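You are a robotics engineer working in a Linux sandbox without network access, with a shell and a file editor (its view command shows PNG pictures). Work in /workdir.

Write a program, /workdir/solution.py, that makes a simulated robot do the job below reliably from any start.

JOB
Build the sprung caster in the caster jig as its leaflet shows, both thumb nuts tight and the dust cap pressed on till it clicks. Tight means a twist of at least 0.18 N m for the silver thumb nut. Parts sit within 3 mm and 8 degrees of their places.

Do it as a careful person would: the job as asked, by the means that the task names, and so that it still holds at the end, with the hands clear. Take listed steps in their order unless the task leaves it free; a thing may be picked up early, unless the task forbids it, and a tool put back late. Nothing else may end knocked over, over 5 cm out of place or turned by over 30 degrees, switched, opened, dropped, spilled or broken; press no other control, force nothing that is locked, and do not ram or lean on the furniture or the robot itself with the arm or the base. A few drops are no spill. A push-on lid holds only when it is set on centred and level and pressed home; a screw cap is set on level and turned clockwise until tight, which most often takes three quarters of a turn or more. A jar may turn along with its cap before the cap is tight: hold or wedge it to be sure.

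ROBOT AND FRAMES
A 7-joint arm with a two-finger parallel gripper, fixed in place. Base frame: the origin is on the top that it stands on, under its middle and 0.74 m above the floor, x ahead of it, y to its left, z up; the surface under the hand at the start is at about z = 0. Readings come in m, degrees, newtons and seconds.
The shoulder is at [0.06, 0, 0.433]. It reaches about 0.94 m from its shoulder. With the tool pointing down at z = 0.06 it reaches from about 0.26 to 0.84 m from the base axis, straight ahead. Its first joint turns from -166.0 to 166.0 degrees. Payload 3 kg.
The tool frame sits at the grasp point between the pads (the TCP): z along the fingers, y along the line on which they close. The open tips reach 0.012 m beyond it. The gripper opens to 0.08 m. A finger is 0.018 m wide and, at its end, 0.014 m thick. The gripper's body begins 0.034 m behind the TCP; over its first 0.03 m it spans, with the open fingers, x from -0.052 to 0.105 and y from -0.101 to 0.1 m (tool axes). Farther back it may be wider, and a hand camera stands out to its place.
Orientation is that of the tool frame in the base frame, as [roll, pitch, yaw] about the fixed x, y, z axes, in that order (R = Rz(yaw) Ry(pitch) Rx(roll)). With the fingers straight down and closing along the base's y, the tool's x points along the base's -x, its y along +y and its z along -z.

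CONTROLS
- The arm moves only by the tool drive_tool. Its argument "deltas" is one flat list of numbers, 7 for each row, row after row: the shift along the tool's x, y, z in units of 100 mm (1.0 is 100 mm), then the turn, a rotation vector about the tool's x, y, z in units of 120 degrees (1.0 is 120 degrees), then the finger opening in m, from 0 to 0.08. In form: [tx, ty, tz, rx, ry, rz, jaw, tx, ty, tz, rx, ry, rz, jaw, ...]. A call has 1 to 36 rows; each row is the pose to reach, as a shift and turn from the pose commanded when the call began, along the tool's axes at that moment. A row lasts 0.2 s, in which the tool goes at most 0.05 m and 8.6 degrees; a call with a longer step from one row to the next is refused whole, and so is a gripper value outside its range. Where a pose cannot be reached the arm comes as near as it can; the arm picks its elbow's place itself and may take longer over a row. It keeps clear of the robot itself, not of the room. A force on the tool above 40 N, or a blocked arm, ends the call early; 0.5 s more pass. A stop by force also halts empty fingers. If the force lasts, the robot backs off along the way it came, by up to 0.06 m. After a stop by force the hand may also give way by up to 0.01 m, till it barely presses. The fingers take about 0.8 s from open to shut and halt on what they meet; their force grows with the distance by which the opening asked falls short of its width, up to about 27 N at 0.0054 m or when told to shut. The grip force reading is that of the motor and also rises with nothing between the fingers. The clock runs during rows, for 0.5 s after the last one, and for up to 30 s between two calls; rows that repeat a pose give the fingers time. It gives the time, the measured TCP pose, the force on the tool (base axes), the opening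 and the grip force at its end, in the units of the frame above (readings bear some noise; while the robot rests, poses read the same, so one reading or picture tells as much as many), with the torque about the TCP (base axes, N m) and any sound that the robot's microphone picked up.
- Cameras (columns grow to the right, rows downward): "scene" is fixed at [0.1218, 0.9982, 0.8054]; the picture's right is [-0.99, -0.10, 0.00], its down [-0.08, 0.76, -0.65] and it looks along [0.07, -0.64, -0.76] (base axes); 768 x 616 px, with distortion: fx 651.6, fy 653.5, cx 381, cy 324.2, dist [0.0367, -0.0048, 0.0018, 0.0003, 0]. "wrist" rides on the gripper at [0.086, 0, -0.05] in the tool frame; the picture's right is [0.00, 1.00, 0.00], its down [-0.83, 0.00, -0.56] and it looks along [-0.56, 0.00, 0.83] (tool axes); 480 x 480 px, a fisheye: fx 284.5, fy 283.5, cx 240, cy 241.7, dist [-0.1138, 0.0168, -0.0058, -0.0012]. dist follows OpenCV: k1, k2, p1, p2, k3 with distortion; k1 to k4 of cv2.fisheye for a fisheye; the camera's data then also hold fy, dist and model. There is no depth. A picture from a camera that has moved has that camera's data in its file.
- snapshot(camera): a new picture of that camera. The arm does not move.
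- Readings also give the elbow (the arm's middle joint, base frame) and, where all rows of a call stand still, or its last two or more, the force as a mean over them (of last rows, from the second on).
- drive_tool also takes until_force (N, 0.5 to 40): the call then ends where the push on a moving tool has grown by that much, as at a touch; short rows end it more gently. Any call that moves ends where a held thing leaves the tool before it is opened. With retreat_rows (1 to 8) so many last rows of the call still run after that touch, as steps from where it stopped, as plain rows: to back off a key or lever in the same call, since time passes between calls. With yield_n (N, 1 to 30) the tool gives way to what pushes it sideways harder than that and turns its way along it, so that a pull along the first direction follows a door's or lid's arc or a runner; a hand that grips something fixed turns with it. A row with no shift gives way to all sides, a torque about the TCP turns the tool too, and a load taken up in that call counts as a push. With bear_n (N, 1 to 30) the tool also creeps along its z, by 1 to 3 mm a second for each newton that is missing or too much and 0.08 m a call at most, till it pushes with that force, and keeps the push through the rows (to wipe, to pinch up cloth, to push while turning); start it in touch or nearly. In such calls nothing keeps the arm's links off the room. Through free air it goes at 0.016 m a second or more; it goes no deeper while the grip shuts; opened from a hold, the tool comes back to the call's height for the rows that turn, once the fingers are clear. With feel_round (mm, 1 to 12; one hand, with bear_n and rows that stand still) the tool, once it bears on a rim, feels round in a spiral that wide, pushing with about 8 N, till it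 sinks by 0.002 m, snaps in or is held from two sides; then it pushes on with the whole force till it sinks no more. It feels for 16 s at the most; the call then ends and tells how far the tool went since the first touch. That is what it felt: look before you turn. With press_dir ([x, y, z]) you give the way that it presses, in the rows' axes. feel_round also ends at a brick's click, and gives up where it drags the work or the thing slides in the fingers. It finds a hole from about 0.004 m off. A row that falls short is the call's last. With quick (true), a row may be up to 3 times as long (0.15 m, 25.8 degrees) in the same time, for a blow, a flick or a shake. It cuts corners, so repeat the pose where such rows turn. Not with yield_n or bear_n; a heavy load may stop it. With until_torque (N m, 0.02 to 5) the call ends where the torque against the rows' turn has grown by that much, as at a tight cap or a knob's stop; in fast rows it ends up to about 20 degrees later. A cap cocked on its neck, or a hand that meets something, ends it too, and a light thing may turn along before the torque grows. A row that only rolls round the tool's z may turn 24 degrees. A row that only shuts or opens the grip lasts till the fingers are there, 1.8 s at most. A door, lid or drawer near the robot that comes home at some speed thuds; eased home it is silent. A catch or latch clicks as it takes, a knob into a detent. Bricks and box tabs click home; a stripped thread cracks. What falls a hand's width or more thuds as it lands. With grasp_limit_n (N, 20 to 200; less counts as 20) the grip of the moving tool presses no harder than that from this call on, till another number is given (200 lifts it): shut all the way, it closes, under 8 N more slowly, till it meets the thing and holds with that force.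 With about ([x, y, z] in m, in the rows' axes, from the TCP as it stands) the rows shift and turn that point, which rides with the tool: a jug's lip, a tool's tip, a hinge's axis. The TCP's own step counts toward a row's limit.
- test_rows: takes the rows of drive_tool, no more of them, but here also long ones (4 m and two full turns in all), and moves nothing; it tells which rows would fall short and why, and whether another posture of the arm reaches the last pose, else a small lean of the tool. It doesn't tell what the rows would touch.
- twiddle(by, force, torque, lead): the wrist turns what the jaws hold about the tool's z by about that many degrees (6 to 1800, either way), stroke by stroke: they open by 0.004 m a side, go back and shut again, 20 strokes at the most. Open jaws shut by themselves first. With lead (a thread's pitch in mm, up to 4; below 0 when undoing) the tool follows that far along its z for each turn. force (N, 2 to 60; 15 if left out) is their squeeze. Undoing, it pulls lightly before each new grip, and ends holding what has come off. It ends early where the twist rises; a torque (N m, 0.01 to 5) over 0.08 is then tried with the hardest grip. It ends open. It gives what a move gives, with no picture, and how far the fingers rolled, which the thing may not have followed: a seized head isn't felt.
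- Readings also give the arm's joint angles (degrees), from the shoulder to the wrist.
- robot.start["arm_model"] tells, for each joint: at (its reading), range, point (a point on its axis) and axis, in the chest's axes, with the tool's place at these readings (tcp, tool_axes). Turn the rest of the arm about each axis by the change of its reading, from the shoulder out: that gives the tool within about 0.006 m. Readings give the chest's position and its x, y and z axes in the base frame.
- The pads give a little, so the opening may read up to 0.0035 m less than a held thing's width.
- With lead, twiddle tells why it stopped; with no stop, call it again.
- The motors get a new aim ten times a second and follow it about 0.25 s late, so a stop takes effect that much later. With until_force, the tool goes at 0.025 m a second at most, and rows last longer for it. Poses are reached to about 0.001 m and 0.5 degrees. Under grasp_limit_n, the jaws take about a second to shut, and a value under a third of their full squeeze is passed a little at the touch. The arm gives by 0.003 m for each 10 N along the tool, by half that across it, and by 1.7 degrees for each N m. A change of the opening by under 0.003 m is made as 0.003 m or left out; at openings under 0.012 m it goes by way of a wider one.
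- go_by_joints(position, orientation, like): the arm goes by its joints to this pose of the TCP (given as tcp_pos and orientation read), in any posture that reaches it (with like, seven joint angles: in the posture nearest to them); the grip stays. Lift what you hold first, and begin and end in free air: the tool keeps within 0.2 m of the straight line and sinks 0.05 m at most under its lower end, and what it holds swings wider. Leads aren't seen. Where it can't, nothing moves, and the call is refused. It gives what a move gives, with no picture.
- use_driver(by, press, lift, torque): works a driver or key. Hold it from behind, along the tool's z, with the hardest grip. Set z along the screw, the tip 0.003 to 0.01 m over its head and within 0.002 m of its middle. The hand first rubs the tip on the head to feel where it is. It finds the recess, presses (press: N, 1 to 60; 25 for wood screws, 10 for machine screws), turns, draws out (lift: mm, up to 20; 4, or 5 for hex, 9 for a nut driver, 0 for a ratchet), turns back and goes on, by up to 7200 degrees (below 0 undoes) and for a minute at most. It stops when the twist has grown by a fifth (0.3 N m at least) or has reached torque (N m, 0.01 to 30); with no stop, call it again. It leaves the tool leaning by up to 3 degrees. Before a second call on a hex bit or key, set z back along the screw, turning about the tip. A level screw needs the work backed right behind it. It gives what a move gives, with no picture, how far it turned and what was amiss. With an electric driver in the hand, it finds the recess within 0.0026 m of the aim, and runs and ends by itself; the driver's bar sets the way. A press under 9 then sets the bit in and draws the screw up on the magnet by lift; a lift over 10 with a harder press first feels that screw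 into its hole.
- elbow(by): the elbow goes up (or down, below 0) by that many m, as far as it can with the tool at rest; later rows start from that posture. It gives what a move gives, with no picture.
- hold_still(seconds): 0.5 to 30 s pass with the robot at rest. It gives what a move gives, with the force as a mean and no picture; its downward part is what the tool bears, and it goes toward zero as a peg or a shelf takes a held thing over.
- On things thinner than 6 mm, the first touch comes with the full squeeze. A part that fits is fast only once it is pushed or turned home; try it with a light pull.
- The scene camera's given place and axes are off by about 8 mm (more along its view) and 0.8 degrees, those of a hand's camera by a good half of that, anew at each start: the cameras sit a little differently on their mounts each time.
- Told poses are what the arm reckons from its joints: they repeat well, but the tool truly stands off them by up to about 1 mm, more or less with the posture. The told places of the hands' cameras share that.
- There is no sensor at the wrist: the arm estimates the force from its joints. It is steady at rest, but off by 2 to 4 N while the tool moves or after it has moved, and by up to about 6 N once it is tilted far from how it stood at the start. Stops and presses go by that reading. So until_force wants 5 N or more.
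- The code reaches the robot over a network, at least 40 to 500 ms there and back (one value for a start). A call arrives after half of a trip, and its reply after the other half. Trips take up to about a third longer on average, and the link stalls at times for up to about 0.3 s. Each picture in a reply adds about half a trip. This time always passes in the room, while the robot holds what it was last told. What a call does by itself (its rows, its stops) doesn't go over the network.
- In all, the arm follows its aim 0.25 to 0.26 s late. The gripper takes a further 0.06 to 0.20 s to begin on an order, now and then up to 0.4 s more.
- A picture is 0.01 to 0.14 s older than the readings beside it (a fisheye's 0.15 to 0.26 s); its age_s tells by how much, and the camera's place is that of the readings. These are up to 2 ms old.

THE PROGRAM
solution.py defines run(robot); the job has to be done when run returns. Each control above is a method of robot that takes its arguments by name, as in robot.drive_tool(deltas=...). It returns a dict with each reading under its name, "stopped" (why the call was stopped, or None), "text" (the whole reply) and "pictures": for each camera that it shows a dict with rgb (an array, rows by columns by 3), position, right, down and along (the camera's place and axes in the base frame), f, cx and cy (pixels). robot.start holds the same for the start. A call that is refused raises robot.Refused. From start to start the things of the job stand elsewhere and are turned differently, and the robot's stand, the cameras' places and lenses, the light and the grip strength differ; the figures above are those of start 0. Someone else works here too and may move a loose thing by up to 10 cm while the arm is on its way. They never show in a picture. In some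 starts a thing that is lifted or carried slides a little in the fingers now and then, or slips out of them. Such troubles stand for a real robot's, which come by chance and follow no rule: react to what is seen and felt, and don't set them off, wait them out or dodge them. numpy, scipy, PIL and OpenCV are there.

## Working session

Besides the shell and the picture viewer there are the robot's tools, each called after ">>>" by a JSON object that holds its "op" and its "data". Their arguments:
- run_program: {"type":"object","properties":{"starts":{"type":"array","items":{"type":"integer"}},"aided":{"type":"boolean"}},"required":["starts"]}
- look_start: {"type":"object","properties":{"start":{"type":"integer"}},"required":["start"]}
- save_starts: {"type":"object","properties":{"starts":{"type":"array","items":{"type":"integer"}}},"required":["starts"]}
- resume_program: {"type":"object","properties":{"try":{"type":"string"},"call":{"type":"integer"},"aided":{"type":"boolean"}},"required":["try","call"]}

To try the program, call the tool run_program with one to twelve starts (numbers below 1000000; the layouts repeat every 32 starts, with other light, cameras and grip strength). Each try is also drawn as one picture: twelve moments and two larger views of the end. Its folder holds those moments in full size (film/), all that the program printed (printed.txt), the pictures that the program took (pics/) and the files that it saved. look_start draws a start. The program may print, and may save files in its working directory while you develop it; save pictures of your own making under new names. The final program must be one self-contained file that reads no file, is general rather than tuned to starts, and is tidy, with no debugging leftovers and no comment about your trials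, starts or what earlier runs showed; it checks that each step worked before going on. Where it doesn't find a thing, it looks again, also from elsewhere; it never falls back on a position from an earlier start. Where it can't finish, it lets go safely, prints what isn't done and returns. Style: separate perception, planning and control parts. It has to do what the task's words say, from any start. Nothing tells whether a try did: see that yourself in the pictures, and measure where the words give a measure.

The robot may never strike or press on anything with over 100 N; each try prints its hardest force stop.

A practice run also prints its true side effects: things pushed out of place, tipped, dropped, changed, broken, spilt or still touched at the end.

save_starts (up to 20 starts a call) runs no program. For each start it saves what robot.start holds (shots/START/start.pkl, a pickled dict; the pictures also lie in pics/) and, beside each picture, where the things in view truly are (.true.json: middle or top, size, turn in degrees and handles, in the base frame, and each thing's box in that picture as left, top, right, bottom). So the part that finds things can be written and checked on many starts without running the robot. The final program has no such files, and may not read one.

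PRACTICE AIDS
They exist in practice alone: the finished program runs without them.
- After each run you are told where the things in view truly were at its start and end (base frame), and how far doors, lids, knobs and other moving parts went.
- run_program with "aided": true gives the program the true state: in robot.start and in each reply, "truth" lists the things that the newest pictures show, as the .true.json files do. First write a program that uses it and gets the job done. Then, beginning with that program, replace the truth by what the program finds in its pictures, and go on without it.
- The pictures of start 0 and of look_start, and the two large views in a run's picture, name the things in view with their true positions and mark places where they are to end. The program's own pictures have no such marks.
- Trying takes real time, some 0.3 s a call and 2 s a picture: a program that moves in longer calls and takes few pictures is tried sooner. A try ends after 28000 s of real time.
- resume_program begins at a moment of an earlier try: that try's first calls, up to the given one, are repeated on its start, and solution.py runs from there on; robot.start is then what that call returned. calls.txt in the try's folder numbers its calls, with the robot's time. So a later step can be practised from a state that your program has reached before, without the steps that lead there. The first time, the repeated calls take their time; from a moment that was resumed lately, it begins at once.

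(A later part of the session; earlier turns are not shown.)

```bash
cd /workdir; cat src/20_view.py src/25_hand_view.py src/30_plan_view.py src/40_bench.py
```

```text
# =============================================================================
# Perception: pictures and the fitting of shapes to their edges
# =============================================================================

class View:
    """One picture with its lens and the pose of its camera."""

    def __init__(self, picture, correction=np.eye(4)):
        u, _, vt = np.linalg.svd(np.column_stack([picture["right"], picture["down"], picture["along"]]))
        self.told = pose(picture["position"], u @ vt)
        self.pose = self.told @ correction
        self.focal = np.array([picture["f"], picture.get("fy", picture["f"])], float)
        self.centre = np.array([picture["cx"], picture["cy"]], float)
        self.dist = np.array(picture.get("dist", np.zeros(5)), float)
        self.fisheye = picture.get("model") == "fisheye"
        self.rgb = np.asarray(picture["rgb"])
        self.usable = np.zeros(self.rgb.shape[:2], np.uint8)
        self.usable[3:-3, 3:-3] = 1
        self.blockers = []
        self._slopes = self._edge_maps = None

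    @property
    def eye(self):
        return self.pose[:3, 3]

    def pixel_of(self, q):
        """Pixels of points given in the camera's frame."""
        if self.fisheye:
            radius = np.hypot(q[..., 0], q[..., 1]) + 1e-12
            angle = np.minimum(np.arctan2(radius, q[..., 2]), 1.35)
            bent = angle * np.polyval([*self.dist[3::-1], 1], angle ** 2)
            return q[..., :2] * (bent / radius)[..., None] * self.focal + self.centre
        depth = np.maximum(q[..., 2], 1e-3)
        x, y = np.clip(q[..., 0] / depth, -1.5, 1.5), np.clip(q[..., 1] / depth, -1.5, 1.5)
        k1, k2, p1, p2, k3 = self.dist
        r2 = x * x + y * y
        radial = 1 + r2 * (k1 + r2 * (k2 + r2 * k3))
        flat = [x * radial + 2 * p1 * x * y + p2 * (r2 + 2 * x * x), y * radial + p1 * (r2 + 2 * y * y) + 2 * p2 * x * y]
        return np.stack(flat, -1) * self.focal + self.centre

    def project(self, points):
        return self.pixel_of(apply(inverse(self.pose), points))

    def ray(self, pixels):
        flat = (np.asarray(pixels, float) - self.centre) / self.focal
        if self.fisheye:
            bent = np.hypot(flat[..., 0], flat[..., 1]) + 1e-12
            angle = bent
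            for _ in range(12):
                angle = np.minimum(bent / np.polyval([*self.dist[3::-1], 1], angle ** 2), 1.35)
            q = np.concatenate([flat * (np.sin(angle) / bent)[..., None], np.cos(angle)[..., None]], -1)
        else:
            flat = cv2.undistortPoints(flat.reshape(-1, 1, 2), np.eye(3), self.dist).reshape(flat.shape)
            q = unit(np.concatenate([flat, np.ones_like(flat[..., :1])], -1))
        return q @ self.pose[:3, :3].T

    def at_height(self, pixels, z):
        ray = self.ray(pixels)
        return self.eye + ray * ((z - self.eye[2]) / np.minimum(ray[..., 2], -1e-3))[..., None]

    def shows(self, pixels):
        return sample(self.usable, pixels, cv2.INTER_NEAREST) > 0

    def sees(self, points):
        """Which points lie in the picture with none of the blockers in front of them."""
        seen = self.shows(self.project(points))
        for shape, where in self.blockers:
            seen[seen] = ~shape.hides(apply(inverse(where), points[seen]), apply(inverse(where), self.eye))
        return seen

    def silhouette(self, shape, where, first_body=0):
        mask = np.zeros_like(self.usable)
        for _, corners in shape.bodies[first_body:]:
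            pixels = np.round(self.project(apply(where, corners)) * 16).astype(np.int32)
            cv2.fillConvexPoly(mask, cv2.convexHull(pixels), 1, shift=4)
        return mask

    def slopes(self):
        """Colour gradients, along the columns and along the rows."""
        if self._slopes is None:
            toned = np.sqrt(self.rgb.astype(np.float32) / max(float(np.percentile(self.rgb, 90)), 40.0) + 0.02)
            red, green, blue = cv2.split(toned)
            channels = [cv2.GaussianBlur((red + green + blue) / 3, (0, 0), 0.6),
                        cv2.GaussianBlur(red - blue, (0, 0), 0.8) * 0.8,
                        cv2.GaussianBlur(green - (red + blue) / 2, (0, 0), 0.8) * 0.8]
            colour = cv2.merge(channels)
            self._slopes = cv2.Scharr(colour, -1, 1, 0) / 32, cv2.Scharr(colour, -1, 0, 1) / 32
        return self._slopes

    def edge_maps(self):
        """For eight directions, how near each pixel is to a clear edge that faces that way."""
        if self._edge_maps is None:
            across, down = self.slopes()
            strength = np.array([np.linalg.norm(across * np.cos(a) + down * np.sin(a), axis=2) for a in np.arange(8) * np.pi / 8])
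            aligned = (strength / (strength.max(0) + 1e-6)) ** 4 * np.clip((strength - 0.008) / 0.04, 0, 1)
            self._edge_maps = np.array([cv2.GaussianBlur(cv2.dilate(m, np.ones((2, 2))), (0, 0), 1.0) for m in aligned])
        return self._edge_maps


def sample(image, pixels, mode=cv2.INTER_LINEAR):
    """The image's values at an array of (column, row) places; zero outside."""
    pixels = np.asarray(pixels, np.float32)
    count = pixels.size // 2
    padded = np.zeros((count // 1024 + 1, 1024, 2), np.float32)
    padded.reshape(-1, 2)[:count] = pixels.reshape(-1, 2)
    values = cv2.remap(image, padded, None, mode)
    return values.reshape(-1, *image.shape[2:])[:count].reshape(*pixels.shape[:-1], *image.shape[2:])


def edges_in_view(shape, view, in_camera):
    """The shape's edge pieces that the picture should show: index, pixel, normal and weight."""
    index, weight = shape.visible(inverse(in_camera)[:3, 3])
    points = apply(in_camera, shape.points[index])
    half = shape.spans[index] @ in_camera[:3, :3].T / 2
    pixel = view.pixel_of(points)
    along = view.pixel_of(points + half) - view.pixel_of(points - half)
    keep = view.sees(apply(view.pose, points))
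    weight = weight * np.minimum(np.linalg.norm(along, axis=1), 6.0) / 3.0
    return index[keep], pixel[keep], unit(along[keep, ::-1] * [1, -1]), weight[keep]


def edge_strength(view, pixel, normal):
    """How sharply the colour changes along the normal at these pixels."""
    across, down = view.slopes()
    slope = sample(across, pixel) * normal[..., :1] + sample(down, pixel) * normal[..., 1:]
    return np.linalg.norm(slope, axis=-1)


def nearest_edges(view, pixel, normal, reach):
    """For each pixel the offset along its normal to the likeliest edge, and how clear that edge is."""
    step = 0.5
    offsets = np.arange(-reach - step, reach + 1.5 * step, step)
    line = pixel[:, None] + offsets[:, None] * normal[:, None]
    side = normal[:, None, ::-1] * [1, -1]
    strength = sum(edge_strength(view, line + k * side, normal[:, None]) for k in (-1, 0, 1)) / 3
    left, middle, right = strength[:, :-2], strength[:, 1:-1], strength[:, 2:]
    merit = np.sqrt(middle) * np.exp(-0.7 * (offsets[1:-1] / reach) ** 2) * (middle >= left) * (middle > right)
    best = np.arange(len(pixel)), merit.argmax(1)
    bend = np.minimum(left[best] - 2 * middle[best] + right[best], -1e-9)
    offset = offsets[1:-1][best[1]] + step * np.clip((left[best] - right[best]) / (2 * bend), -1, 1)
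    return offset, np.clip((middle[best] - 0.008) / 0.025, 0, 1) * (merit[best] > 0)


def solve_edges(shape, views, in_camera, spread, reaches):
    """Find the parameters for which in_camera(parameters, view) lays the shape on the pictures' edges.

    The spread tells how far each parameter may stray from zero. Returns the parameters and
    the share of the expected edges that the pictures bear out.
    """
    spread = np.asarray(spread, float)
    values, support = np.zeros(len(spread)), 0.0
    for reach in reaches:
        rows, offsets, weights, expected = [], [], [], 1e-9
        for view in views:
            index, pixel, normal, weight = edges_in_view(shape, view, in_camera(values, view))
            if len(index) == 0:
                continue
            offset, clarity = nearest_edges(view, pixel, normal, reach)
            moved = [view.pixel_of(apply(in_camera(values + 1e-5 * e, view), shape.points[index]))
                     for e in np.eye(len(values))]
            rows.append(np.column_stack([((m - pixel) * normal).sum(1) / 1e-5 for m in moved]))
            offsets.append(offset)
            weights.append(weight * clarity)
            expected += weight.sum()
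        if not rows:
            break
        rows, offsets, weights = np.vstack(rows), np.concatenate(offsets), np.concatenate(weights)
        change, scale = np.zeros(len(values)), max(0.25 * reach, 0.45)
        for _ in range(5):
            trust = weights / (1 + ((offsets - rows @ change) / scale) ** 2)
            change = np.linalg.solve(rows.T @ (rows * trust[:, None]) + np.diag(spread ** -2.0),
                                     rows.T @ (trust * offsets) - values / spread ** 2)
        values = values + change
        support = float(weights @ np.exp(-0.5 * ((offsets - rows @ change) / 0.7) ** 2) / expected)
    return values, support


def fit(shape, views, guess, spread, reaches=(6, 4, 3, 2, 2), axes=np.eye(4), slack=0.0):
    """Refine a pose. The spread is x, y, z in mm, then turns about x, y, z in degrees, all in the given axes.

    With slack, the shape may look that many mm larger or smaller in each picture without seeming nearer or farther.
    """
    pivot = pose(apply(guess, shape.middle), axes[:3, :3])
    from_pivot = inverse(pivot) @ guess
    depth_index = {view: 6 + k for k, view in enumerate(views) if slack}

    def in_camera(values, view):
        deeper = (pivot[:3, 3] - view.eye) * (values[depth_index[view]] if slack else 0.0)
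        return inverse(view.pose) @ pose(deeper) @ pivot @ nudge(values) @ from_pivot

    spread = [*(np.array(spread[:3]) * MM), *np.radians(spread[3:])] + [slack * MM / shape.radius] * len(depth_index)
    values, support = solve_edges(shape, views, in_camera, np.maximum(spread, 1e-6), reaches)
    return pivot @ nudge(values) @ from_pivot, support


def hand_view(picture, tool, opening, correction):
    """A picture of the hand's camera, with the lens's black rim and the gripper marked as not the bench."""
    view = View(picture, correction)
    rows, columns = np.indices(view.usable.shape)
    pixels = np.stack([columns, rows], -1)[::4, ::4]
    sight = view.ray(pixels)
    in_tool = sight @ tool[:3, :3]
    eye = apply(inverse(tool), view.eye)
    on_body = (eye[2] + 0.032) * -in_tool[..., 0] + (eye[0] - 0.023) * in_tool[..., 2] < 0
    lit = sight @ view.pose[:3, 2] > np.cos(np.radians(57))
    view.usable &= cv2.resize((lit & ~on_body).astype(np.uint8), view.usable.shape[::-1], interpolation=cv2.INTER_NEAREST)
    view.blockers.append((block_shape(finger_blocks(opening - 0.001)), tool))
    view.tool = tool
    return view


def calibrate(views, guess):
    """How the hand's camera truly sits on its mount, and the jig's exact pose, from several views of the jig."""
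    def jig_at(values):
        return shift(*(guess[:3, 3] * [1, 1, 0] + values[6:9])) @ turn("z", heading(guess[:3, 0]) + np.degrees(values[9]))

    def in_camera(values, view):
        return inverse(view.told @ nudge(values[:6])) @ jig_at(values)

    spread = np.array([0.006] * 3 + [0.015] * 3 + [0.03, 0.03, 0.00015, 0.05])
    marks = np.vstack([corners[:1] for _, corners in SHAPES["jig"].bodies])
    sightings = [view.project(apply(find_jig(view, guess, 0.04, 10)[0], marks)) for view in views]

    def misses(values):
        pixels = [view.pixel_of(apply(in_camera(values, view), marks)) for view in views]
        return np.append(np.subtract(pixels, sightings), values / spread)

    rough = least_squares(misses, np.zeros(10), x_scale=spread, loss="soft_l1").x
    fine, support = solve_edges(SHAPES["jig"], views, lambda v, view: in_camera(rough + v, view), spread, (5, 4, 3, 2, 2, 2))
    return nudge((rough + fine)[:6]), jig_at(rough + fine), support


# =============================================================================
# Perception: the bench from above, and the jig on it
# =============================================================================

class Chart:
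    """A square grid laid on the bench, for pictures redrawn as if from straight above."""

    def __init__(self, centre, half_size, cell):
        self.cell = cell
        self.corner = np.asarray(centre)[:2] - half_size
        steps = np.arange(int(round(2 * half_size / cell)) + 1) * cell
        self.places = np.stack(np.meshgrid(steps, steps), -1) + self.corner

    def points(self, z):
        return np.dstack([self.places, np.broadcast_to(z, self.places.shape[:2])])

    def draw(self, view, z):
        """The view redrawn for things at height z, and where it shows the bench."""
        pixels = view.project(self.points(z))
        return sample(view.rgb, pixels).astype(np.float32), view.shows(pixels)

    def merge(self, views, images, z):
        """The mean of one image for each view; a view counts the more, the steeper it looks down."""
        points, total, count = self.points(z), 0.0, 0.05
        for view, image in zip(views, images):
            weight = view.sees(points) * np.clip(unit(view.eye - points)[..., 2] - 0.55, 0, 1)
            total, count = total + weight * sample(image.astype(np.float32), view.project(points)), count + weight
        return (total / count).astype(np.float32)

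    def place(self, index):
        return self.corner + np.asarray(index, float) * self.cell


def jig_template(facing, lean, cell):
    """How bright the jig looks from above, when things that stand on it seem to lean that far per unit of height."""
    half = int(0.1 / cell)
    image, mask = np.zeros((2, 2 * half + 1, 2 * half + 1), np.float32)

    def paint(target, points, value):
        points = apply(turn("z", facing), points)
        flat = points[:, :2] + lean * (points[:, 2:] - JIG_TOP * MM)
        cv2.fillConvexPoly(target, cv2.convexHull(np.round((flat / cell + half) * 16).astype(np.int32)), value, shift=4)

    plate, *fittings = (corners for _, corners in SHAPES["jig"].bodies)
    paint(mask, plate[plate[:, 2] > 0], 1.0)
    for corners in fittings:
        paint(image, corners, 1.0)
    return cv2.GaussianBlur(image, (0, 0), 1.0), mask


def find_jig(view, guess, half_size, swing):
    """The jig's pose in one picture and the support for it, sought that far and that many degrees from a guess."""
    chart = Chart(guess[:3, 3], half_size + 0.1, 0.003)
    rgb, shown = chart.draw(view, JIG_TOP * MM)
    grey = cv2.GaussianBlur(rgb.min(2), (0, 0), 0.8)
    detail = np.log(grey + 15) - np.log(cv2.medianBlur(grey.astype(np.uint8), 15) + 15.0).astype(np.float32)
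    detail = np.clip(detail, 0, 0.9) * cv2.erode(shown.astype(np.uint8), np.ones((9, 9)))
    sight = guess[:3, 3] - view.eye
    candidates = []
    for facing in heading(guess[:3, 0]) + np.arange(-swing, swing + 1, 5):
        image, mask = jig_template(facing, sight[:2] / -sight[2], chart.cell)
        pattern = (image - (image * mask).sum() / mask.sum()) * mask
        energy = cv2.matchTemplate(detail ** 2, mask, cv2.TM_CCORR)
        match = cv2.matchTemplate(detail, pattern, cv2.TM_CCORR) / np.sqrt(energy + 3) / np.linalg.norm(pattern)
        _, score, _, spot = cv2.minMaxLoc(match)
        candidates.append((score, facing, *chart.place(np.array(spot) + len(image) // 2)))
    fits = [fit(SHAPES["jig"], [view], shift(x, y) @ turn("z", facing), (10, 10, 6, 1, 1, 5))
            for _, facing, x, y in sorted(candidates, reverse=True)[:4]]
    return max(fits, key=lambda found: found[1])


# =============================================================================
# What is known about the bench
# =============================================================================

class Thing:
    """A thing on the bench. It is "steady" when it is known to rest squarely, on the floor or in its holder."""

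    def __init__(self, kind, where, steady=True, holder=None):
        self.kind, self.pose, self.steady, self.holder = kind, where, steady, holder
        self.shape = SHAPES[kind]
        self.seat = None

    @property
    def middle(self):
        return apply(self.pose, self.shape.middle)


class Bench:
    """The jig, the furniture round it and the things found so far."""

    def __init__(self, jig):
        self.jig = jig
        self.things = []
        self.colour = None
        self.empty_holders = set()
        self.last_seen = {}

    def loose(self, kind):
        return [t for t in self.things if t.kind == kind and t.seat is None]

    def fitted(self):
        return [t for t in self.things if t.seat is not None]

    def open_seats(self):
        return [seat for seat in SEATS if all(t.seat is not seat for t in self.things)]

    def missing(self, kind):
        """How many parts of this kind are still needed but not known to lie anywhere."""
        return sum(seat.kind == kind for seat in self.open_seats()) - len(self.loose(kind))

    def lose(self, thing, point):
        """Strike a part off the record, to be looked for round that point."""
        self.things.remove(thing)
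        self.empty_holders.add(thing.holder)
        self.last_seen[thing.kind] = point

    def pose_of(self, name):
        """The pose of the jig or of the part in the named seat; while that seat is empty, the pose that it will have."""
        if name == "jig":
            return self.jig
        seat = next(seat for seat in SEATS if seat.name == name)
        return next((t.pose for t in self.things if t.seat is seat), self.home(seat)[0])

    def home(self, seat):
        """The pose of a part in this seat, and the direction from which it comes in."""
        host = self.pose_of(seat.host)
        return host @ seat.place, host[:3, :3] @ seat.way

    def boards(self):
        return [t for t in self.things if t.kind in KIT]

    def leaflet_poses(self):
        """Where the leaflet stands or, while it hasn't been seen, the foremost places where it might."""
        guesses = [self.jig @ shift(x, 0.3) @ turn("z", a) for x in (-0.03, 0.12) for a in (-12, 12)]
        return [t.pose for t in self.loose("leaflet")] or guesses

    def floor(self, places):
        """The height of the bench, a board or the jig under these places."""
        places = np.asarray(places, float)
        height = np.zeros(places.shape[:-1])
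        for shape, where in [(b.shape, b.pose) for b in self.boards()] + [(SHAPES["jig"], self.jig)]:
            size = shape.bodies[0][1].max(0)
            local = (places[..., :2] - where[:2, 3]) @ where[:2, :2]
            height = np.where((np.abs(local) <= size[:2]).all(-1), size[2], height)
        return height

    def within(self, area, points):
        x, y, _ = np.moveaxis(apply(inverse(self.jig), points), -1, 0)
        return (area[0] < x) & (x < area[1]) & (area[2] < y) & (y < area[3])

    def spots(self, area, spacing=0.025):
        """Points on the floor all over an area of the jig's frame (x0, x1, y0, y1), but for those under furniture."""
        x0, x1, y0, y1 = area
        grid = np.stack(np.meshgrid(np.arange(x0, x1, spacing), np.arange(max(y0, BENCH_FRONT), y1, spacing), [0]), -1)
        points = apply(self.jig, grid.reshape(-1, 3))
        points[:, 2] = self.floor(points) + 0.005
        for shape, where in self.blockers():
            local = apply(inverse(where), points)
            points = points[~shape.hides(local, 100 * UP, -0.005)]
        return points

    def area_round(self, point, half_size):
        x, y, _ = apply(inverse(self.jig), point)
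        return x - half_size, x + half_size, y - half_size, y + half_size

    def neighbours(self, point):
        """The shapes and poses of the things near the point, but for those that enclose it."""
        near = [(t.shape, t.pose) for t in self.things if t.kind != "leaflet"] + [(SHAPES["jig"], self.jig)]
        near = [(shape, where) for shape, where in near if distance(apply(where, shape.middle), point) < shape.radius + 0.1]
        return [(shape, where) for shape, where in near if not shape.contains(apply(inverse(where), point))]

    def scenery(self):
        """The shape and pose of all that is known, and whether parts may lie on top of it."""
        things = [(t.shape, t.pose, t.kind in KIT) for t in self.things]
        return things + [(SHAPES["jig"], self.jig, True), (FIXTURE_SHAPE, self.jig, False), (STAND_SHAPE, np.eye(4), False)]

    def blockers(self):
        """Large things that may stand in the way of a look."""
        leaflets = [(t.shape, t.pose) for t in self.loose("leaflet")]
        return [(FIXTURE_SHAPE, self.jig), (STAND_SHAPE, np.eye(4))] + leaflets


FIXTURE_SHAPE, STAND_SHAPE = block_shape(FIXTURES), block_shape(STAND)
```

```bash
cd /workdir; cat src/42_finding.py src/44_tracking.py src/45_seats.py src/50_kinematics.py src/55_clearance.py
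```

```text
# =============================================================================
# Perception: finding the boards, the leaflet and the parts
# =============================================================================

# A hue is (log red / green, log blue / green), reckoned from that of the bare bench.
HUES = {"bench": (0, 0), "grey": (0.14, -0.11), "wood": (0.29, -0.37), "red": (0.65, -0.15),
        "yellow": (0.33, -0.75), "green": (-0.35, -0.4)}
COLOUR_OF = {"studded leg": "red", "plain leg": "red", "wheel": "yellow", "spacer": "yellow", "bumper": "green"}
WORK_AREA = (-0.46, 0.46, -0.25, 0.28)


def bench_colour(bench, views):
    points = bench.spots(WORK_AREA)
    return np.median(np.vstack([sample(view.rgb, view.project(points[view.sees(points)])) for view in views]), 0)


@lru_cache(16)
def tones(bench, view):
    """For each pixel two numbers for the hue and one for the brightness, and the index of the nearest of the hues."""
    log = np.log((cv2.GaussianBlur(view.rgb.astype(np.float32), (0, 0), 1.0) + 6) / (bench.colour + 6)).astype(np.float32)
    tone = np.dstack([log[..., 0] - log[..., 1], log[..., 2] - log[..., 1], log.mean(2)])
    return tone, np.argmin([((tone[..., :2] - hue) ** 2).sum(2) for hue in HUES.values()], 0)


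def coloured(bench, view, colour):
    return tones(bench, view)[1] == list(HUES).index(colour)


def find_rectangle(bench, views, masks, height, size, area, sides=(1, 1, 1, 1)):
    """The pose of a rectangle that the masks fill, and that they do not overstep at its chosen sides."""
    chart = Chart(bench.jig[:3, 3], 0.65, 0.005)
    image, allowed = chart.merge(views, [mask - 0.5 for mask in masks], height), bench.within(area, chart.points(0))
    window, half, found = Chart((0, 0), np.hypot(*size) / 2 + 0.02, chart.cell), np.array(size) / 2, []
    for facing in heading(bench.jig[:3, 0]) + np.arange(-90, 90, 3):
        x, y, _ = np.moveaxis(apply(turn("z", -facing), window.points(0)), -1, 0)
        beyond = np.array([-x - half[0], x - half[0], -y - half[1], y - half[1]])
        inside, rim = beyond.max(0) < 0, (beyond.max(0) < 0.02) & (np.array(sides)[beyond.argmax(0)] > 0)
        template = inside / inside.sum() - (rim & ~inside) / (rim & ~inside).sum()
        _, score, _, spot = cv2.minMaxLoc(cv2.filter2D(image, -1, template), allowed.astype(np.uint8))
        found.append((score, shift(*chart.place(spot)) @ turn("z", facing)))
    return max(found, key=lambda f: f[0])[1]


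def find_leaflet(bench, views):
    """The leaflet's pose, from its lower edge."""
    pale = [tones(bench, view)[0][..., 2] > 0.12 for view in views]
    pale = [mask & coloured(bench, view, "grey") for mask, view in zip(pale, views)]
    strip = find_rectangle(bench, views, pale, 0.002, (0.42, 0.03), (-0.15, 0.25, 0.15, 0.36), (1, 1, 1, 0))
    return fit(SHAPES["leaflet"], views, strip @ shift(y=0.0965 - 0.015), (15, 10, 0, 0, 0, 3), (12, 8, 6, 4, 3))


def find_board(bench, views, kind):
    """A kitting board's pose and the support for it."""
    loaded = Shape().add(SHAPES[kind], np.eye(4))
    for part, place in KIT[kind]:
        loaded.add(SHAPES[part], place)
    wood = [coloured(bench, view, "wood") for view in views]
    for other in bench.boards():
        if other.kind != kind:
            wood = [mask > view.silhouette(other.shape, other.pose) for mask, view in zip(wood, views)]
    rough = find_rectangle(bench, views, wood, 0.01, np.ptp(SHAPES[kind].points, axis=0)[:2], (-0.42, 0.42, -0.25, 0.25))
    rough, _ = fit(SHAPES[kind], views, rough, (8, 8, 0, 0, 0, 3), (8, 6, 4))
    return max((fit(loaded, views, rough @ turn("z", a), (3, 3, 0, 0, 0, 1), (3, 2)) for a in (0, 180)), key=lambda f: f[1])


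@lru_cache(None)
def resting_ups(kind):
    """The directions, in its own axes, that can point up while a part that is not round lies on a flat floor."""
    hull = ConvexHull(SHAPES[kind].corners())
    centre, ups = np.array(BALANCE_POINT[kind]) * MM, []
    for plane in hull.equations[np.argsort(-hull.equations[:, :3] @ centre - hull.equations[:, 3])]:
        foot = centre - plane[:3] * (plane[:3] @ centre + plane[3])
        on_face = (hull.equations[:, :3] @ foot + hull.equations[:, 3]).max() < 1e-5
        if on_face and all(angle_between(-plane[:3], up) > 30 for up in ups):
            ups.append(-plane[:3])
    return ups


@lru_cache(None)
def attitudes(kind):
    """Turns that cover the ways in which the part may lie, also propped on the edge of something."""
    if kind in ROUND:
        rings = [(0, 1), (25, 6), (48, 10), (70, 12), (90, 16), (110, 12), (132, 10), (155, 6), (180, 1)]
        rings = rings[:5] if kind in END_FOR_END else rings
        return [turn("z", 360 * k / count) @ turn("y", tilt) for tilt, count in rings for k in range(count)]
    return [turn("z", facing) @ turn_onto(up, UP) for up in resting_ups(kind) for facing in range(0, 360, 10)]


def set_on_floor(bench, shape, attitude, place):
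    """The pose with this attitude and its middle over the place, with its lowest point on the floor there."""
    lowest = apply(attitude, shape.points - shape.middle)[:, 2].min()
    return pose((*place[:2], bench.floor(place[:2]) - lowest), attitude[:3, :3]) @ pose(-shape.middle)


def signs_of(bench, view, kind):
    """Where the picture has this kind's colour or, if it has none to speak of, edges; known things are left out."""
    known = np.zeros_like(view.usable)
    for shape, where, is_floor in bench.scenery():
        known |= view.silhouette(shape, where, first_body=is_floor)
        if is_floor:
            index, pixel, _, _ = edges_in_view(shape, view, inverse(view.pose) @ where)
            ends = view.project(apply(where, shape.points[index, None] + shape.spans[index, None] * [[-0.5], [0.5]]))
            cv2.polylines(known, ends.round().astype(np.int32), False, 1)
    signs = coloured(bench, view, COLOUR_OF[kind]) if kind in COLOUR_OF else np.clip(view.edge_maps().max(0) - 0.15, 0, 1)
    return signs * (cv2.dilate(known | (view.usable == 0), np.ones((7, 7))) == 0)


def likely_places(bench, views, kind, area):
    """Points at which a part of this kind may lie, the likeliest first."""
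    x0, x1, y0, y1 = area
    chart = Chart(apply(bench.jig, [(x0 + x1) / 2, (y0 + y1) / 2, 0]), np.hypot(x1 - x0, y1 - y0) / 2, 0.004)
    heights = bench.floor(chart.places) + 0.01
    size = min(SHAPES[kind].radius, 0.03) / chart.cell
    merged = chart.merge(views, [signs_of(bench, view, kind) for view in views], heights)
    merged = cv2.GaussianBlur(merged * bench.within(area, chart.points(0)), (0, 0), size / 2)
    peaks = (merged == ndimage.maximum_filter(merged, int(2 * size) + 1)) & (merged > 0.08)
    return chart.points(heights)[peaks][np.argsort(-merged[peaks])]


def best_shift(shape, view, where, reach):
    """Slide the shape's outline over the picture. Returns the score and the pose, at the same height, of the best match."""
    _, pixel, normal, weight = edges_in_view(shape, view, inverse(view.pose) @ where)
    if len(pixel) < 8:
        return 0.0, where
    maps, thin = view.edge_maps(), slice(None, None, len(pixel) // 120 + 1)
    direction = np.round(np.arctan2(normal[thin, 1], normal[thin, 0]) / (np.pi / 8)).astype(int) % 8
    steps = np.arange(-reach, reach + 1, 1 + reach // 9)
    column, row = (np.clip(np.round(pixel[thin, k, None]).astype(int) + steps, 0, maps.shape[2 - k] - 1) for k in (0, 1))
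    score = np.tensordot(weight[thin], maps[direction[:, None, None], row[:, :, None], column[:, None, :]], 1) / weight[thin].sum()
    down, across = np.unravel_index(score.argmax(), score.shape)
    middle = apply(where, shape.middle)
    moved = view.at_height(view.project(middle) + (steps[across], steps[down]), middle[2])
    return float(score.max()), pose(moved - middle) @ where


def colour_share(bench, views, kind, where):
    """How much of the part's silhouette has the part's colour."""
    masks = [view.silhouette(SHAPES[kind], where) & view.usable for view in views]
    colours = [COLOUR_OF[kind]] if kind in COLOUR_OF else ["grey", "bench"]
    hits = [(coloured(bench, view, colour) & mask).sum() for view, mask in zip(views, masks) for colour in colours]
    return sum(hits) / (sum(mask.sum() for mask in masks) + 1)


def lying_flat(bench, kind, where):
    """The nearest pose in which the part rests squarely on the floor, or None if it is far from any."""
    shape, up = SHAPES[kind], where[2, :3]
    ups = [apply(turn(np.cross(UP, up) + 1e-9, tilt), UP) for tilt in RESTING_TILTS[kind]] if kind in ROUND else resting_ups(kind)
    nearest = min(ups, key=lambda other: angle_between(up, other))
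    flat = set_on_floor(bench, shape, where @ turn_onto(nearest, up), apply(where, shape.middle))
    level = np.ptp(bench.floor(apply(flat, shape.points)[apply(flat, shape.points)[:, 2].argsort()[:12]])) == 0
    close = angle_between(up, nearest) < 12 and distance(apply(flat, shape.middle), apply(where, shape.middle)) < 0.005
    return flat if level and close else None


class Sighting:
    """A pose in which the pictures show a part, how well they bear it out, and whether it rests squarely."""

    def __init__(self, bench, views, kind, guess):
        shape = SHAPES[kind]
        self.pose, self.support = fit(shape, views, guess, (6, 6, 4, 10, 10, 10), (6, 5, 4, 3, 2, 2))
        flat = lying_flat(bench, kind, self.pose)
        self.flat = False
        if flat is not None:
            flat, support = fit(shape, views, flat, (4, 4, 0, 0, 0, 8), (4, 3, 2, 2))
            if support > self.support - 0.08:
                self.pose, self.support, self.flat = flat, support, True
        self.middle = apply(self.pose, shape.middle)
        self.merit = (self.support + 0.08 * self.flat) * min(1.0, colour_share(bench, views, kind, self.pose) / 0.4)


def shows_well(view, point):
    return view.sees(point[None])[0] and angle_between(view.eye - point, UP) < 50


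def match_attitudes(bench, view, kind, place):
    """The poses about that place whose outlines suit one picture best."""
    shape = SHAPES[kind]
    reach = int(np.clip(0.7 * shape.radius * view.focal[0] / distance(view.eye, place), 5, 30))
    matches = [best_shift(shape, view, set_on_floor(bench, shape, attitude, place), reach) for attitude in attitudes(kind)]
    matches = sorted(matches, key=lambda match: -match[0])[:3]
    if kind not in ROUND:
        tilts = [turn((np.cos(a), np.sin(a), 0), 7 * k) for k in (1, 2, 3) for a in np.arange(6 * k) * np.pi / 3 / k]
        middle = apply(matches[0][1], shape.middle)
        tilted = [best_shift(shape, view, turned_about(middle, tilt, matches[0][1]), reach // 2) for tilt in tilts]
        matches = matches[:2] + sorted(tilted, key=lambda match: -match[0])[:2]
    return [where for score, where in matches if score > 0.15]


def examine(bench, views, kind, place):
    """The best sighting of a part of this kind about that place, or None."""
    views = sorted((view for view in views if shows_well(view, place)), key=lambda view: distance(view.eye, place))[:3]
    guesses = [where for view in views[:2] for where in match_attitudes(bench, view, kind, place)]
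    return max((Sighting(bench, views, kind, where) for where in guesses), key=lambda s: s.merit, default=None)


def sightings(bench, views, kind, area):
    """Sightings of parts of this kind that are not on record, the most convincing first."""
    places = likely_places(bench, views, kind, area)[:bench.missing(kind) + 4]
    found = [s for s in (examine(bench, views, kind, place) for place in places) if s is not None and s.merit > 0.35]
    found.sort(key=lambda s: -s.merit)
    return [s for k, s in enumerate(found) if all(distance(s.middle, other.middle) > SHAPES[kind].radius for other in found[:k])]


def take_stock(bench, views):
    """Renew the record of all that is not yet fitted, from pictures of the whole bench."""
    bench.colour = bench_colour(bench, views)
    bench.things = bench.fitted()
    leaflet, support = find_leaflet(bench, views)
    if support > 0.25:
        bench.things.append(Thing("leaflet", leaflet))
        for view in views:
            view.blockers.append((SHAPES["leaflet"], leaflet))
    for kind, holders in KIT.items():
        board, support = find_board(bench, views, kind)
        if support > 0.35:
            parts = [Thing(part, board @ place, holder=(kind, k)) for k, (part, place) in enumerate(holders)]
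            bench.things += [Thing(kind, board)] + [part for part in parts if part.holder not in bench.empty_holders]
    for kind in sorted({seat.kind for seat in SEATS}, key=lambda kind: -SHAPES[kind].radius):
        if bench.missing(kind) > 0:
            found = [s for s in sightings(bench, views, kind, WORK_AREA) if s.merit > 0.5]
            bench.things += [Thing(kind, s.pose, steady=False) for s in found[:bench.missing(kind)]]


# =============================================================================
# Perception: following parts whose pose is roughly known
# =============================================================================

def support_for(shape, view, where):
    """How well one picture bears out the shape in just this pose."""
    return fit(shape, [view], where, (0.5,) * 6, (2,), slack=0.2)[1]


def track(thing, views, reaches=(6, 4, 3, 2, 2)):
    """Refine a loose part's pose. Tells whether the newest picture still shows it there."""
    spread = (5, 5, 0.7, 0.5, 0.5, 4) if thing.steady else (4, 4, 2, 3, 3, 4)
    where, _ = fit(thing.shape, views, thing.pose, spread, reaches, slack=0.3)
    if support_for(thing.shape, views[-1], where) < 0.4:
        return False
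    thing.pose = where
    return True


def track_assembly(bench, views):
    """What has been built has some play in the jig: renew its pose. Returns the support for it."""
    base, whole = bench.pose_of("studded leg"), Shape()
    for thing in bench.fitted():
        whole.add(thing.shape, inverse(base) @ thing.pose)
    where, support = fit(whole, views, base, (2, 2, 0.1, 0.1, 0.1, 2), slack=0.3)
    for thing in bench.fitted():
        thing.pose = where @ inverse(base) @ thing.pose
    return support


def track_in_hand(shape, view, in_hand, spread):
    """A held part's pose in the tool's frame, and the support for it."""
    where, support = fit(shape, [view], view.tool @ in_hand, spread, (5, 4, 3, 2, 2), view.tool, 0.3)
    return inverse(view.tool) @ where, support


def gap_in_seat(bench, views, seat):
    """How far a part stands out of this seat, its pose, and the support for that."""
    home, way = bench.home(seat)
    axes, found = frame((0, 0, 0), way), []
    for gap in np.arange(0, seat.lead + 0.003, 0.003):
        where, support = fit(SHAPES[seat.kind], views, pose(way * gap) @ home, (0.4, 0.4, 1.5, 0.3, 0.3, 2), (3, 2, 2), axes, 0.2)
        found.append((support + 0.05 * (gap == 0), where))
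    support, where = max(found, key=lambda f: f[0])
    return float((where - home)[:3, 3] @ way), where, support


# =============================================================================
# The leaflet: which part goes where, in which order
# =============================================================================

class Seat:
    """A part's place on the thing that takes it.

    The part comes in against the direction "way" (in the host's axes), first meets its stud "lead" mm
    before it is home, and may be let go up to "drop" mm short, to slide down by itself. A push of
    "force" newtons brings it to "bottom" mm from home, while the host may give by "play" mm.
    """

    def __init__(self, name, kind, host, place, lead, drop=0.0, way=UP, bottom=0.0, play=2.0, force=8.0):
        self.name, self.kind, self.host, self.way = name, kind, host, np.array(way, float)
        self.place = pose(np.array(place) * MM) @ (np.eye(4) if self.way[2] else ALONG_X)
        self.lead, self.drop, self.bottom, self.play, self.force = lead * MM, drop * MM, bottom * MM, play * MM, force


SEATS = [
    Seat("studded leg", "studded leg", "jig", (-31.0, -1.4, JIG_TOP), 9),
    Seat("lower spacer", "spacer", "studded leg", (*AXLE, 10), 57, 40),
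    Seat("lower bearing", "bearing", "studded leg", (*AXLE, 17.5), 49, 35),
    Seat("crush tube", "tube", "studded leg", (*AXLE, 26), 42, 25),
    Seat("wheel", "wheel", "studded leg", (*AXLE, 26), 52),
    Seat("upper bearing", "bearing", "studded leg", (*AXLE, 34.5), 32, 10),
    Seat("upper spacer", "spacer", "studded leg", (*AXLE, 42), 25, 12),
    Seat("crown", "crown", "studded leg", (*PIVOT, 6), 57),
    Seat("bumper", "bumper", "studded leg", (*PIN, 25.3), 45.5, 15),
    Seat("plain leg", "plain leg", "studded leg", (*AXLE, 46), 17),
    Seat("axle nut", "nut", "studded leg", (*AXLE, 60), 11, bottom=7),
    Seat("pivot nut", "nut", "studded leg", (*PIVOT, 60), 11, bottom=7),
    Seat("barrel", "barrel", "crown", (61, 0, STEM_HEIGHT), 46, way=(1, 0, 0), play=4, force=14),
    Seat("dust cap", "cap", "crown", (88, 0, STEM_HEIGHT), 10, way=(1, 0, 0), bottom=3, play=3),
]


# =============================================================================
# Planning: the arm's kinematics
# =============================================================================

class Kinematics:
    """The arm's chain, from the model that the robot gives at the start."""

    def __init__(self, start):
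        model = start["arm_model"]
        chest = pose(start["chest position"], np.array(start["chest axes"], float).T)
        self.at = np.radians(model["at"])
        self.low, self.high = np.radians(model["range"]).T
        self.points = apply(chest, model["point"])
        self.axes = unit(np.array(model["axis"]) @ chest[:3, :3].T)
        self.tool = measured_pose(start)
        self.shoulder = self.points[1]

    def chain(self, joints):
        """The tool's pose and each joint's point and axis."""
        moved, points, axes = np.eye(4), np.zeros((7, 3)), np.zeros((7, 3))
        for k in range(7):
            points[k], axes[k] = moved[:3, :3] @ self.points[k] + moved[:3, 3], moved[:3, :3] @ self.axes[k]
            rotation = cv2.Rodrigues(self.axes[k] * (joints[k] - self.at[k]))[0]
            moved = moved @ pose(self.points[k] - rotation @ self.points[k], rotation)
        return moved @ self.tool, points, axes

    def follow(self, target, joints, steps=30):
        """Joint angles near the given ones that reach the target with room to spare, or None."""
        joints, room = np.array(joints), np.radians([5, 5, 5, 3, 5, 4, 10])
        low, high = self.low + room, self.high - room
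        low[3] = np.radians(38)
        for step in range(steps):
            tool, points, axes = self.chain(joints)
            error = np.append(target[:3, 3] - tool[:3, 3], 0.3 * cv2.Rodrigues(target[:3, :3] @ tool[:3, :3].T)[0])
            if step and np.linalg.norm(error) < 0.001:
                return joints
            jacobian = np.vstack([np.cross(axes, tool[:3, 3] - points).T, 0.3 * axes.T])
            error *= min(1.0, 0.12 / (np.linalg.norm(error) + 1e-9))
            wish = -joints * [0, 0, 0.15, 0, 0.05, 0, 0] * (step < 6)
            free = np.ones(7)
            for _ in range(2):
                part = jacobian * free
                change = wish * free + part.T @ np.linalg.solve(part @ part.T + 2e-4 * np.eye(6), error - part @ wish)
                stuck = ((joints <= low) & (change < 0)) | ((joints >= high) & (change > 0))
                if not stuck.any():
                    break
                free[stuck] = 0
            joints = np.clip(joints + change, low, high)
        return None

    def bearing(self, position):
        return heading(np.asarray(position) - self.shoulder)

    def twist(self, tool):
        """How far the hand is turned about its own z from facing away from the shoulder."""
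        upright = turn_onto(tool[:3, 2], -UP) @ tool
        return (heading(-upright[:3, 0]) - self.bearing(tool[:3, 3]) + 125) % 360 - 125

    def solve(self, target):
        """Joint angles for the target in the plain elbow-up posture, or None."""
        seed = np.radians([self.bearing(target[:3, 3]), 30, 0, 125, 0, 25, -self.twist(target)])
        return self.follow(target, np.clip(seed, self.low, self.high), 40)


def measured_pose(reading):
    return pose(reading["tcp_pos"], Rotation.from_euler("xyz", reading["orientation"], degrees=True).as_matrix())


def hand_pose(position, facing, pitch=0.0):
    """Fingers down, the camera looking along the heading; a pitch above 0 lifts the camera's side."""
    return pose(position) @ turn("z", facing) @ turn("y", pitch) @ pose(axes=np.diag([-1.0, 1.0, -1.0]))


# =============================================================================
# Planning: keeping clear of things
# =============================================================================

FIXTURE_POINTS = np.vstack([block_surface(b, 12) for b in FIXTURES] + [block_surface(b, 35) for b in WALLS])
STAND_POINTS = np.vstack([block_surface(b, 12) for b in STAND])
LEAFLET_POINTS = apply(shift(y=-0.0965) @ turn("x", LEAFLET_LEAN), block_surface((-210, 210, 0, 310, -1, 0), 14))


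def box_of(block, where=np.eye(4)):
    """A block as the pose of its middle and its half sizes."""
    limits = np.reshape(block, (3, 2)) * MM
    return where @ pose(limits.mean(1)), (limits[:, 1] - limits[:, 0]) / 2


@lru_cache(64)
def hand_boxes(opening=None):
    """The hand's body and camera, and its fingers if an opening is given."""
    fingers = [] if opening is None else finger_blocks(opening)
    return [box_of(b) for b in HAND_BODY + fingers] + [box_of(*CAMERA_HOUSING)]


def gaps_to(boxes, points):
    """How far each point is from the nearest box; below zero inside one."""
    nearest = np.full(len(points), np.inf)
    for middle, half in boxes:
        outside = np.abs((points - middle[:3, 3]) @ middle[:3, :3]) - half
        nearest = np.minimum(nearest, np.linalg.norm(np.maximum(outside, 0), axis=1) + np.minimum(outside.max(1), 0))
    return nearest


class Obstacles:
    """Everything that the hand must keep off, as points with the gap that each of them needs."""

    FURNITURE_GAP, LOOSE_GAP, FITTED_GAP, FLOOR_GAP = 0.008, 0.003, 0.0015, 0.0018
    CORNERS = np.array([(x, y, z) for x in (-1, 1) for y in (-1, 1) for z in (-1, 1)])

    def __init__(self, bench, without=()):
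        self.bench = bench
        groups = [(apply(bench.jig, FIXTURE_POINTS), self.FURNITURE_GAP), (STAND_POINTS, self.FURNITURE_GAP),
                  (apply(bench.jig, SHAPES["jig"].points), self.FITTED_GAP)]
        groups += [(apply(where, LEAFLET_POINTS), 0.015) for where in bench.leaflet_poses()]
        for thing in bench.things:
            if thing.kind != "leaflet" and thing not in without:
                gap = self.FITTED_GAP if thing.seat is not None or thing.kind in KIT else self.LOOSE_GAP
                groups.append((apply(thing.pose, thing.shape.points), gap))
        self.points = np.vstack([points for points, _ in groups])
        self.gaps = np.concatenate([np.full(len(points), gap) for points, gap in groups])

    def _above_floor(self, tool, boxes):
        corners = apply(tool, np.vstack([apply(middle, self.CORNERS * half) for middle, half in boxes]))
        return (corners[:, 2] - self.bench.floor(corners)).min() - self.FLOOR_GAP

    def floor_room(self, tool, opening):
        return self._above_floor(tool, hand_boxes(opening))

    def room(self, tool, opening, load=None):
        """By how much the hand (and a load, given as points in the tool's frame) is farther off than it must be."""
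        boxes = hand_boxes(opening)
        if load is not None:
            boxes = boxes + [(pose((load.min(0) + load.max(0)) / 2), np.ptp(load, axis=0) / 2)]
        local = apply(inverse(tool), self.points)
        near = (np.abs(local - (0.03, 0, -0.1)) < (0.13, 0.14, 0.21)).all(1)
        return float((gaps_to(boxes, local[near]) - self.gaps[near]).min(initial=self._above_floor(tool, boxes)))

    def arm_is_clear(self, kinematics, joints):
        """Whether the wrist and the forearm keep off the furniture."""
        _, points, _ = kinematics.chain(joints)
        tall = self.points[self.points[:, 2] > 0.05]
        spine = [points[5] + share * (points[3] - points[5]) for share in (0, 0.15, 0.3)]
        return all(p[2] > 0.085 and np.linalg.norm(tall - p, axis=1).min() > 0.085 for p in spine)
```

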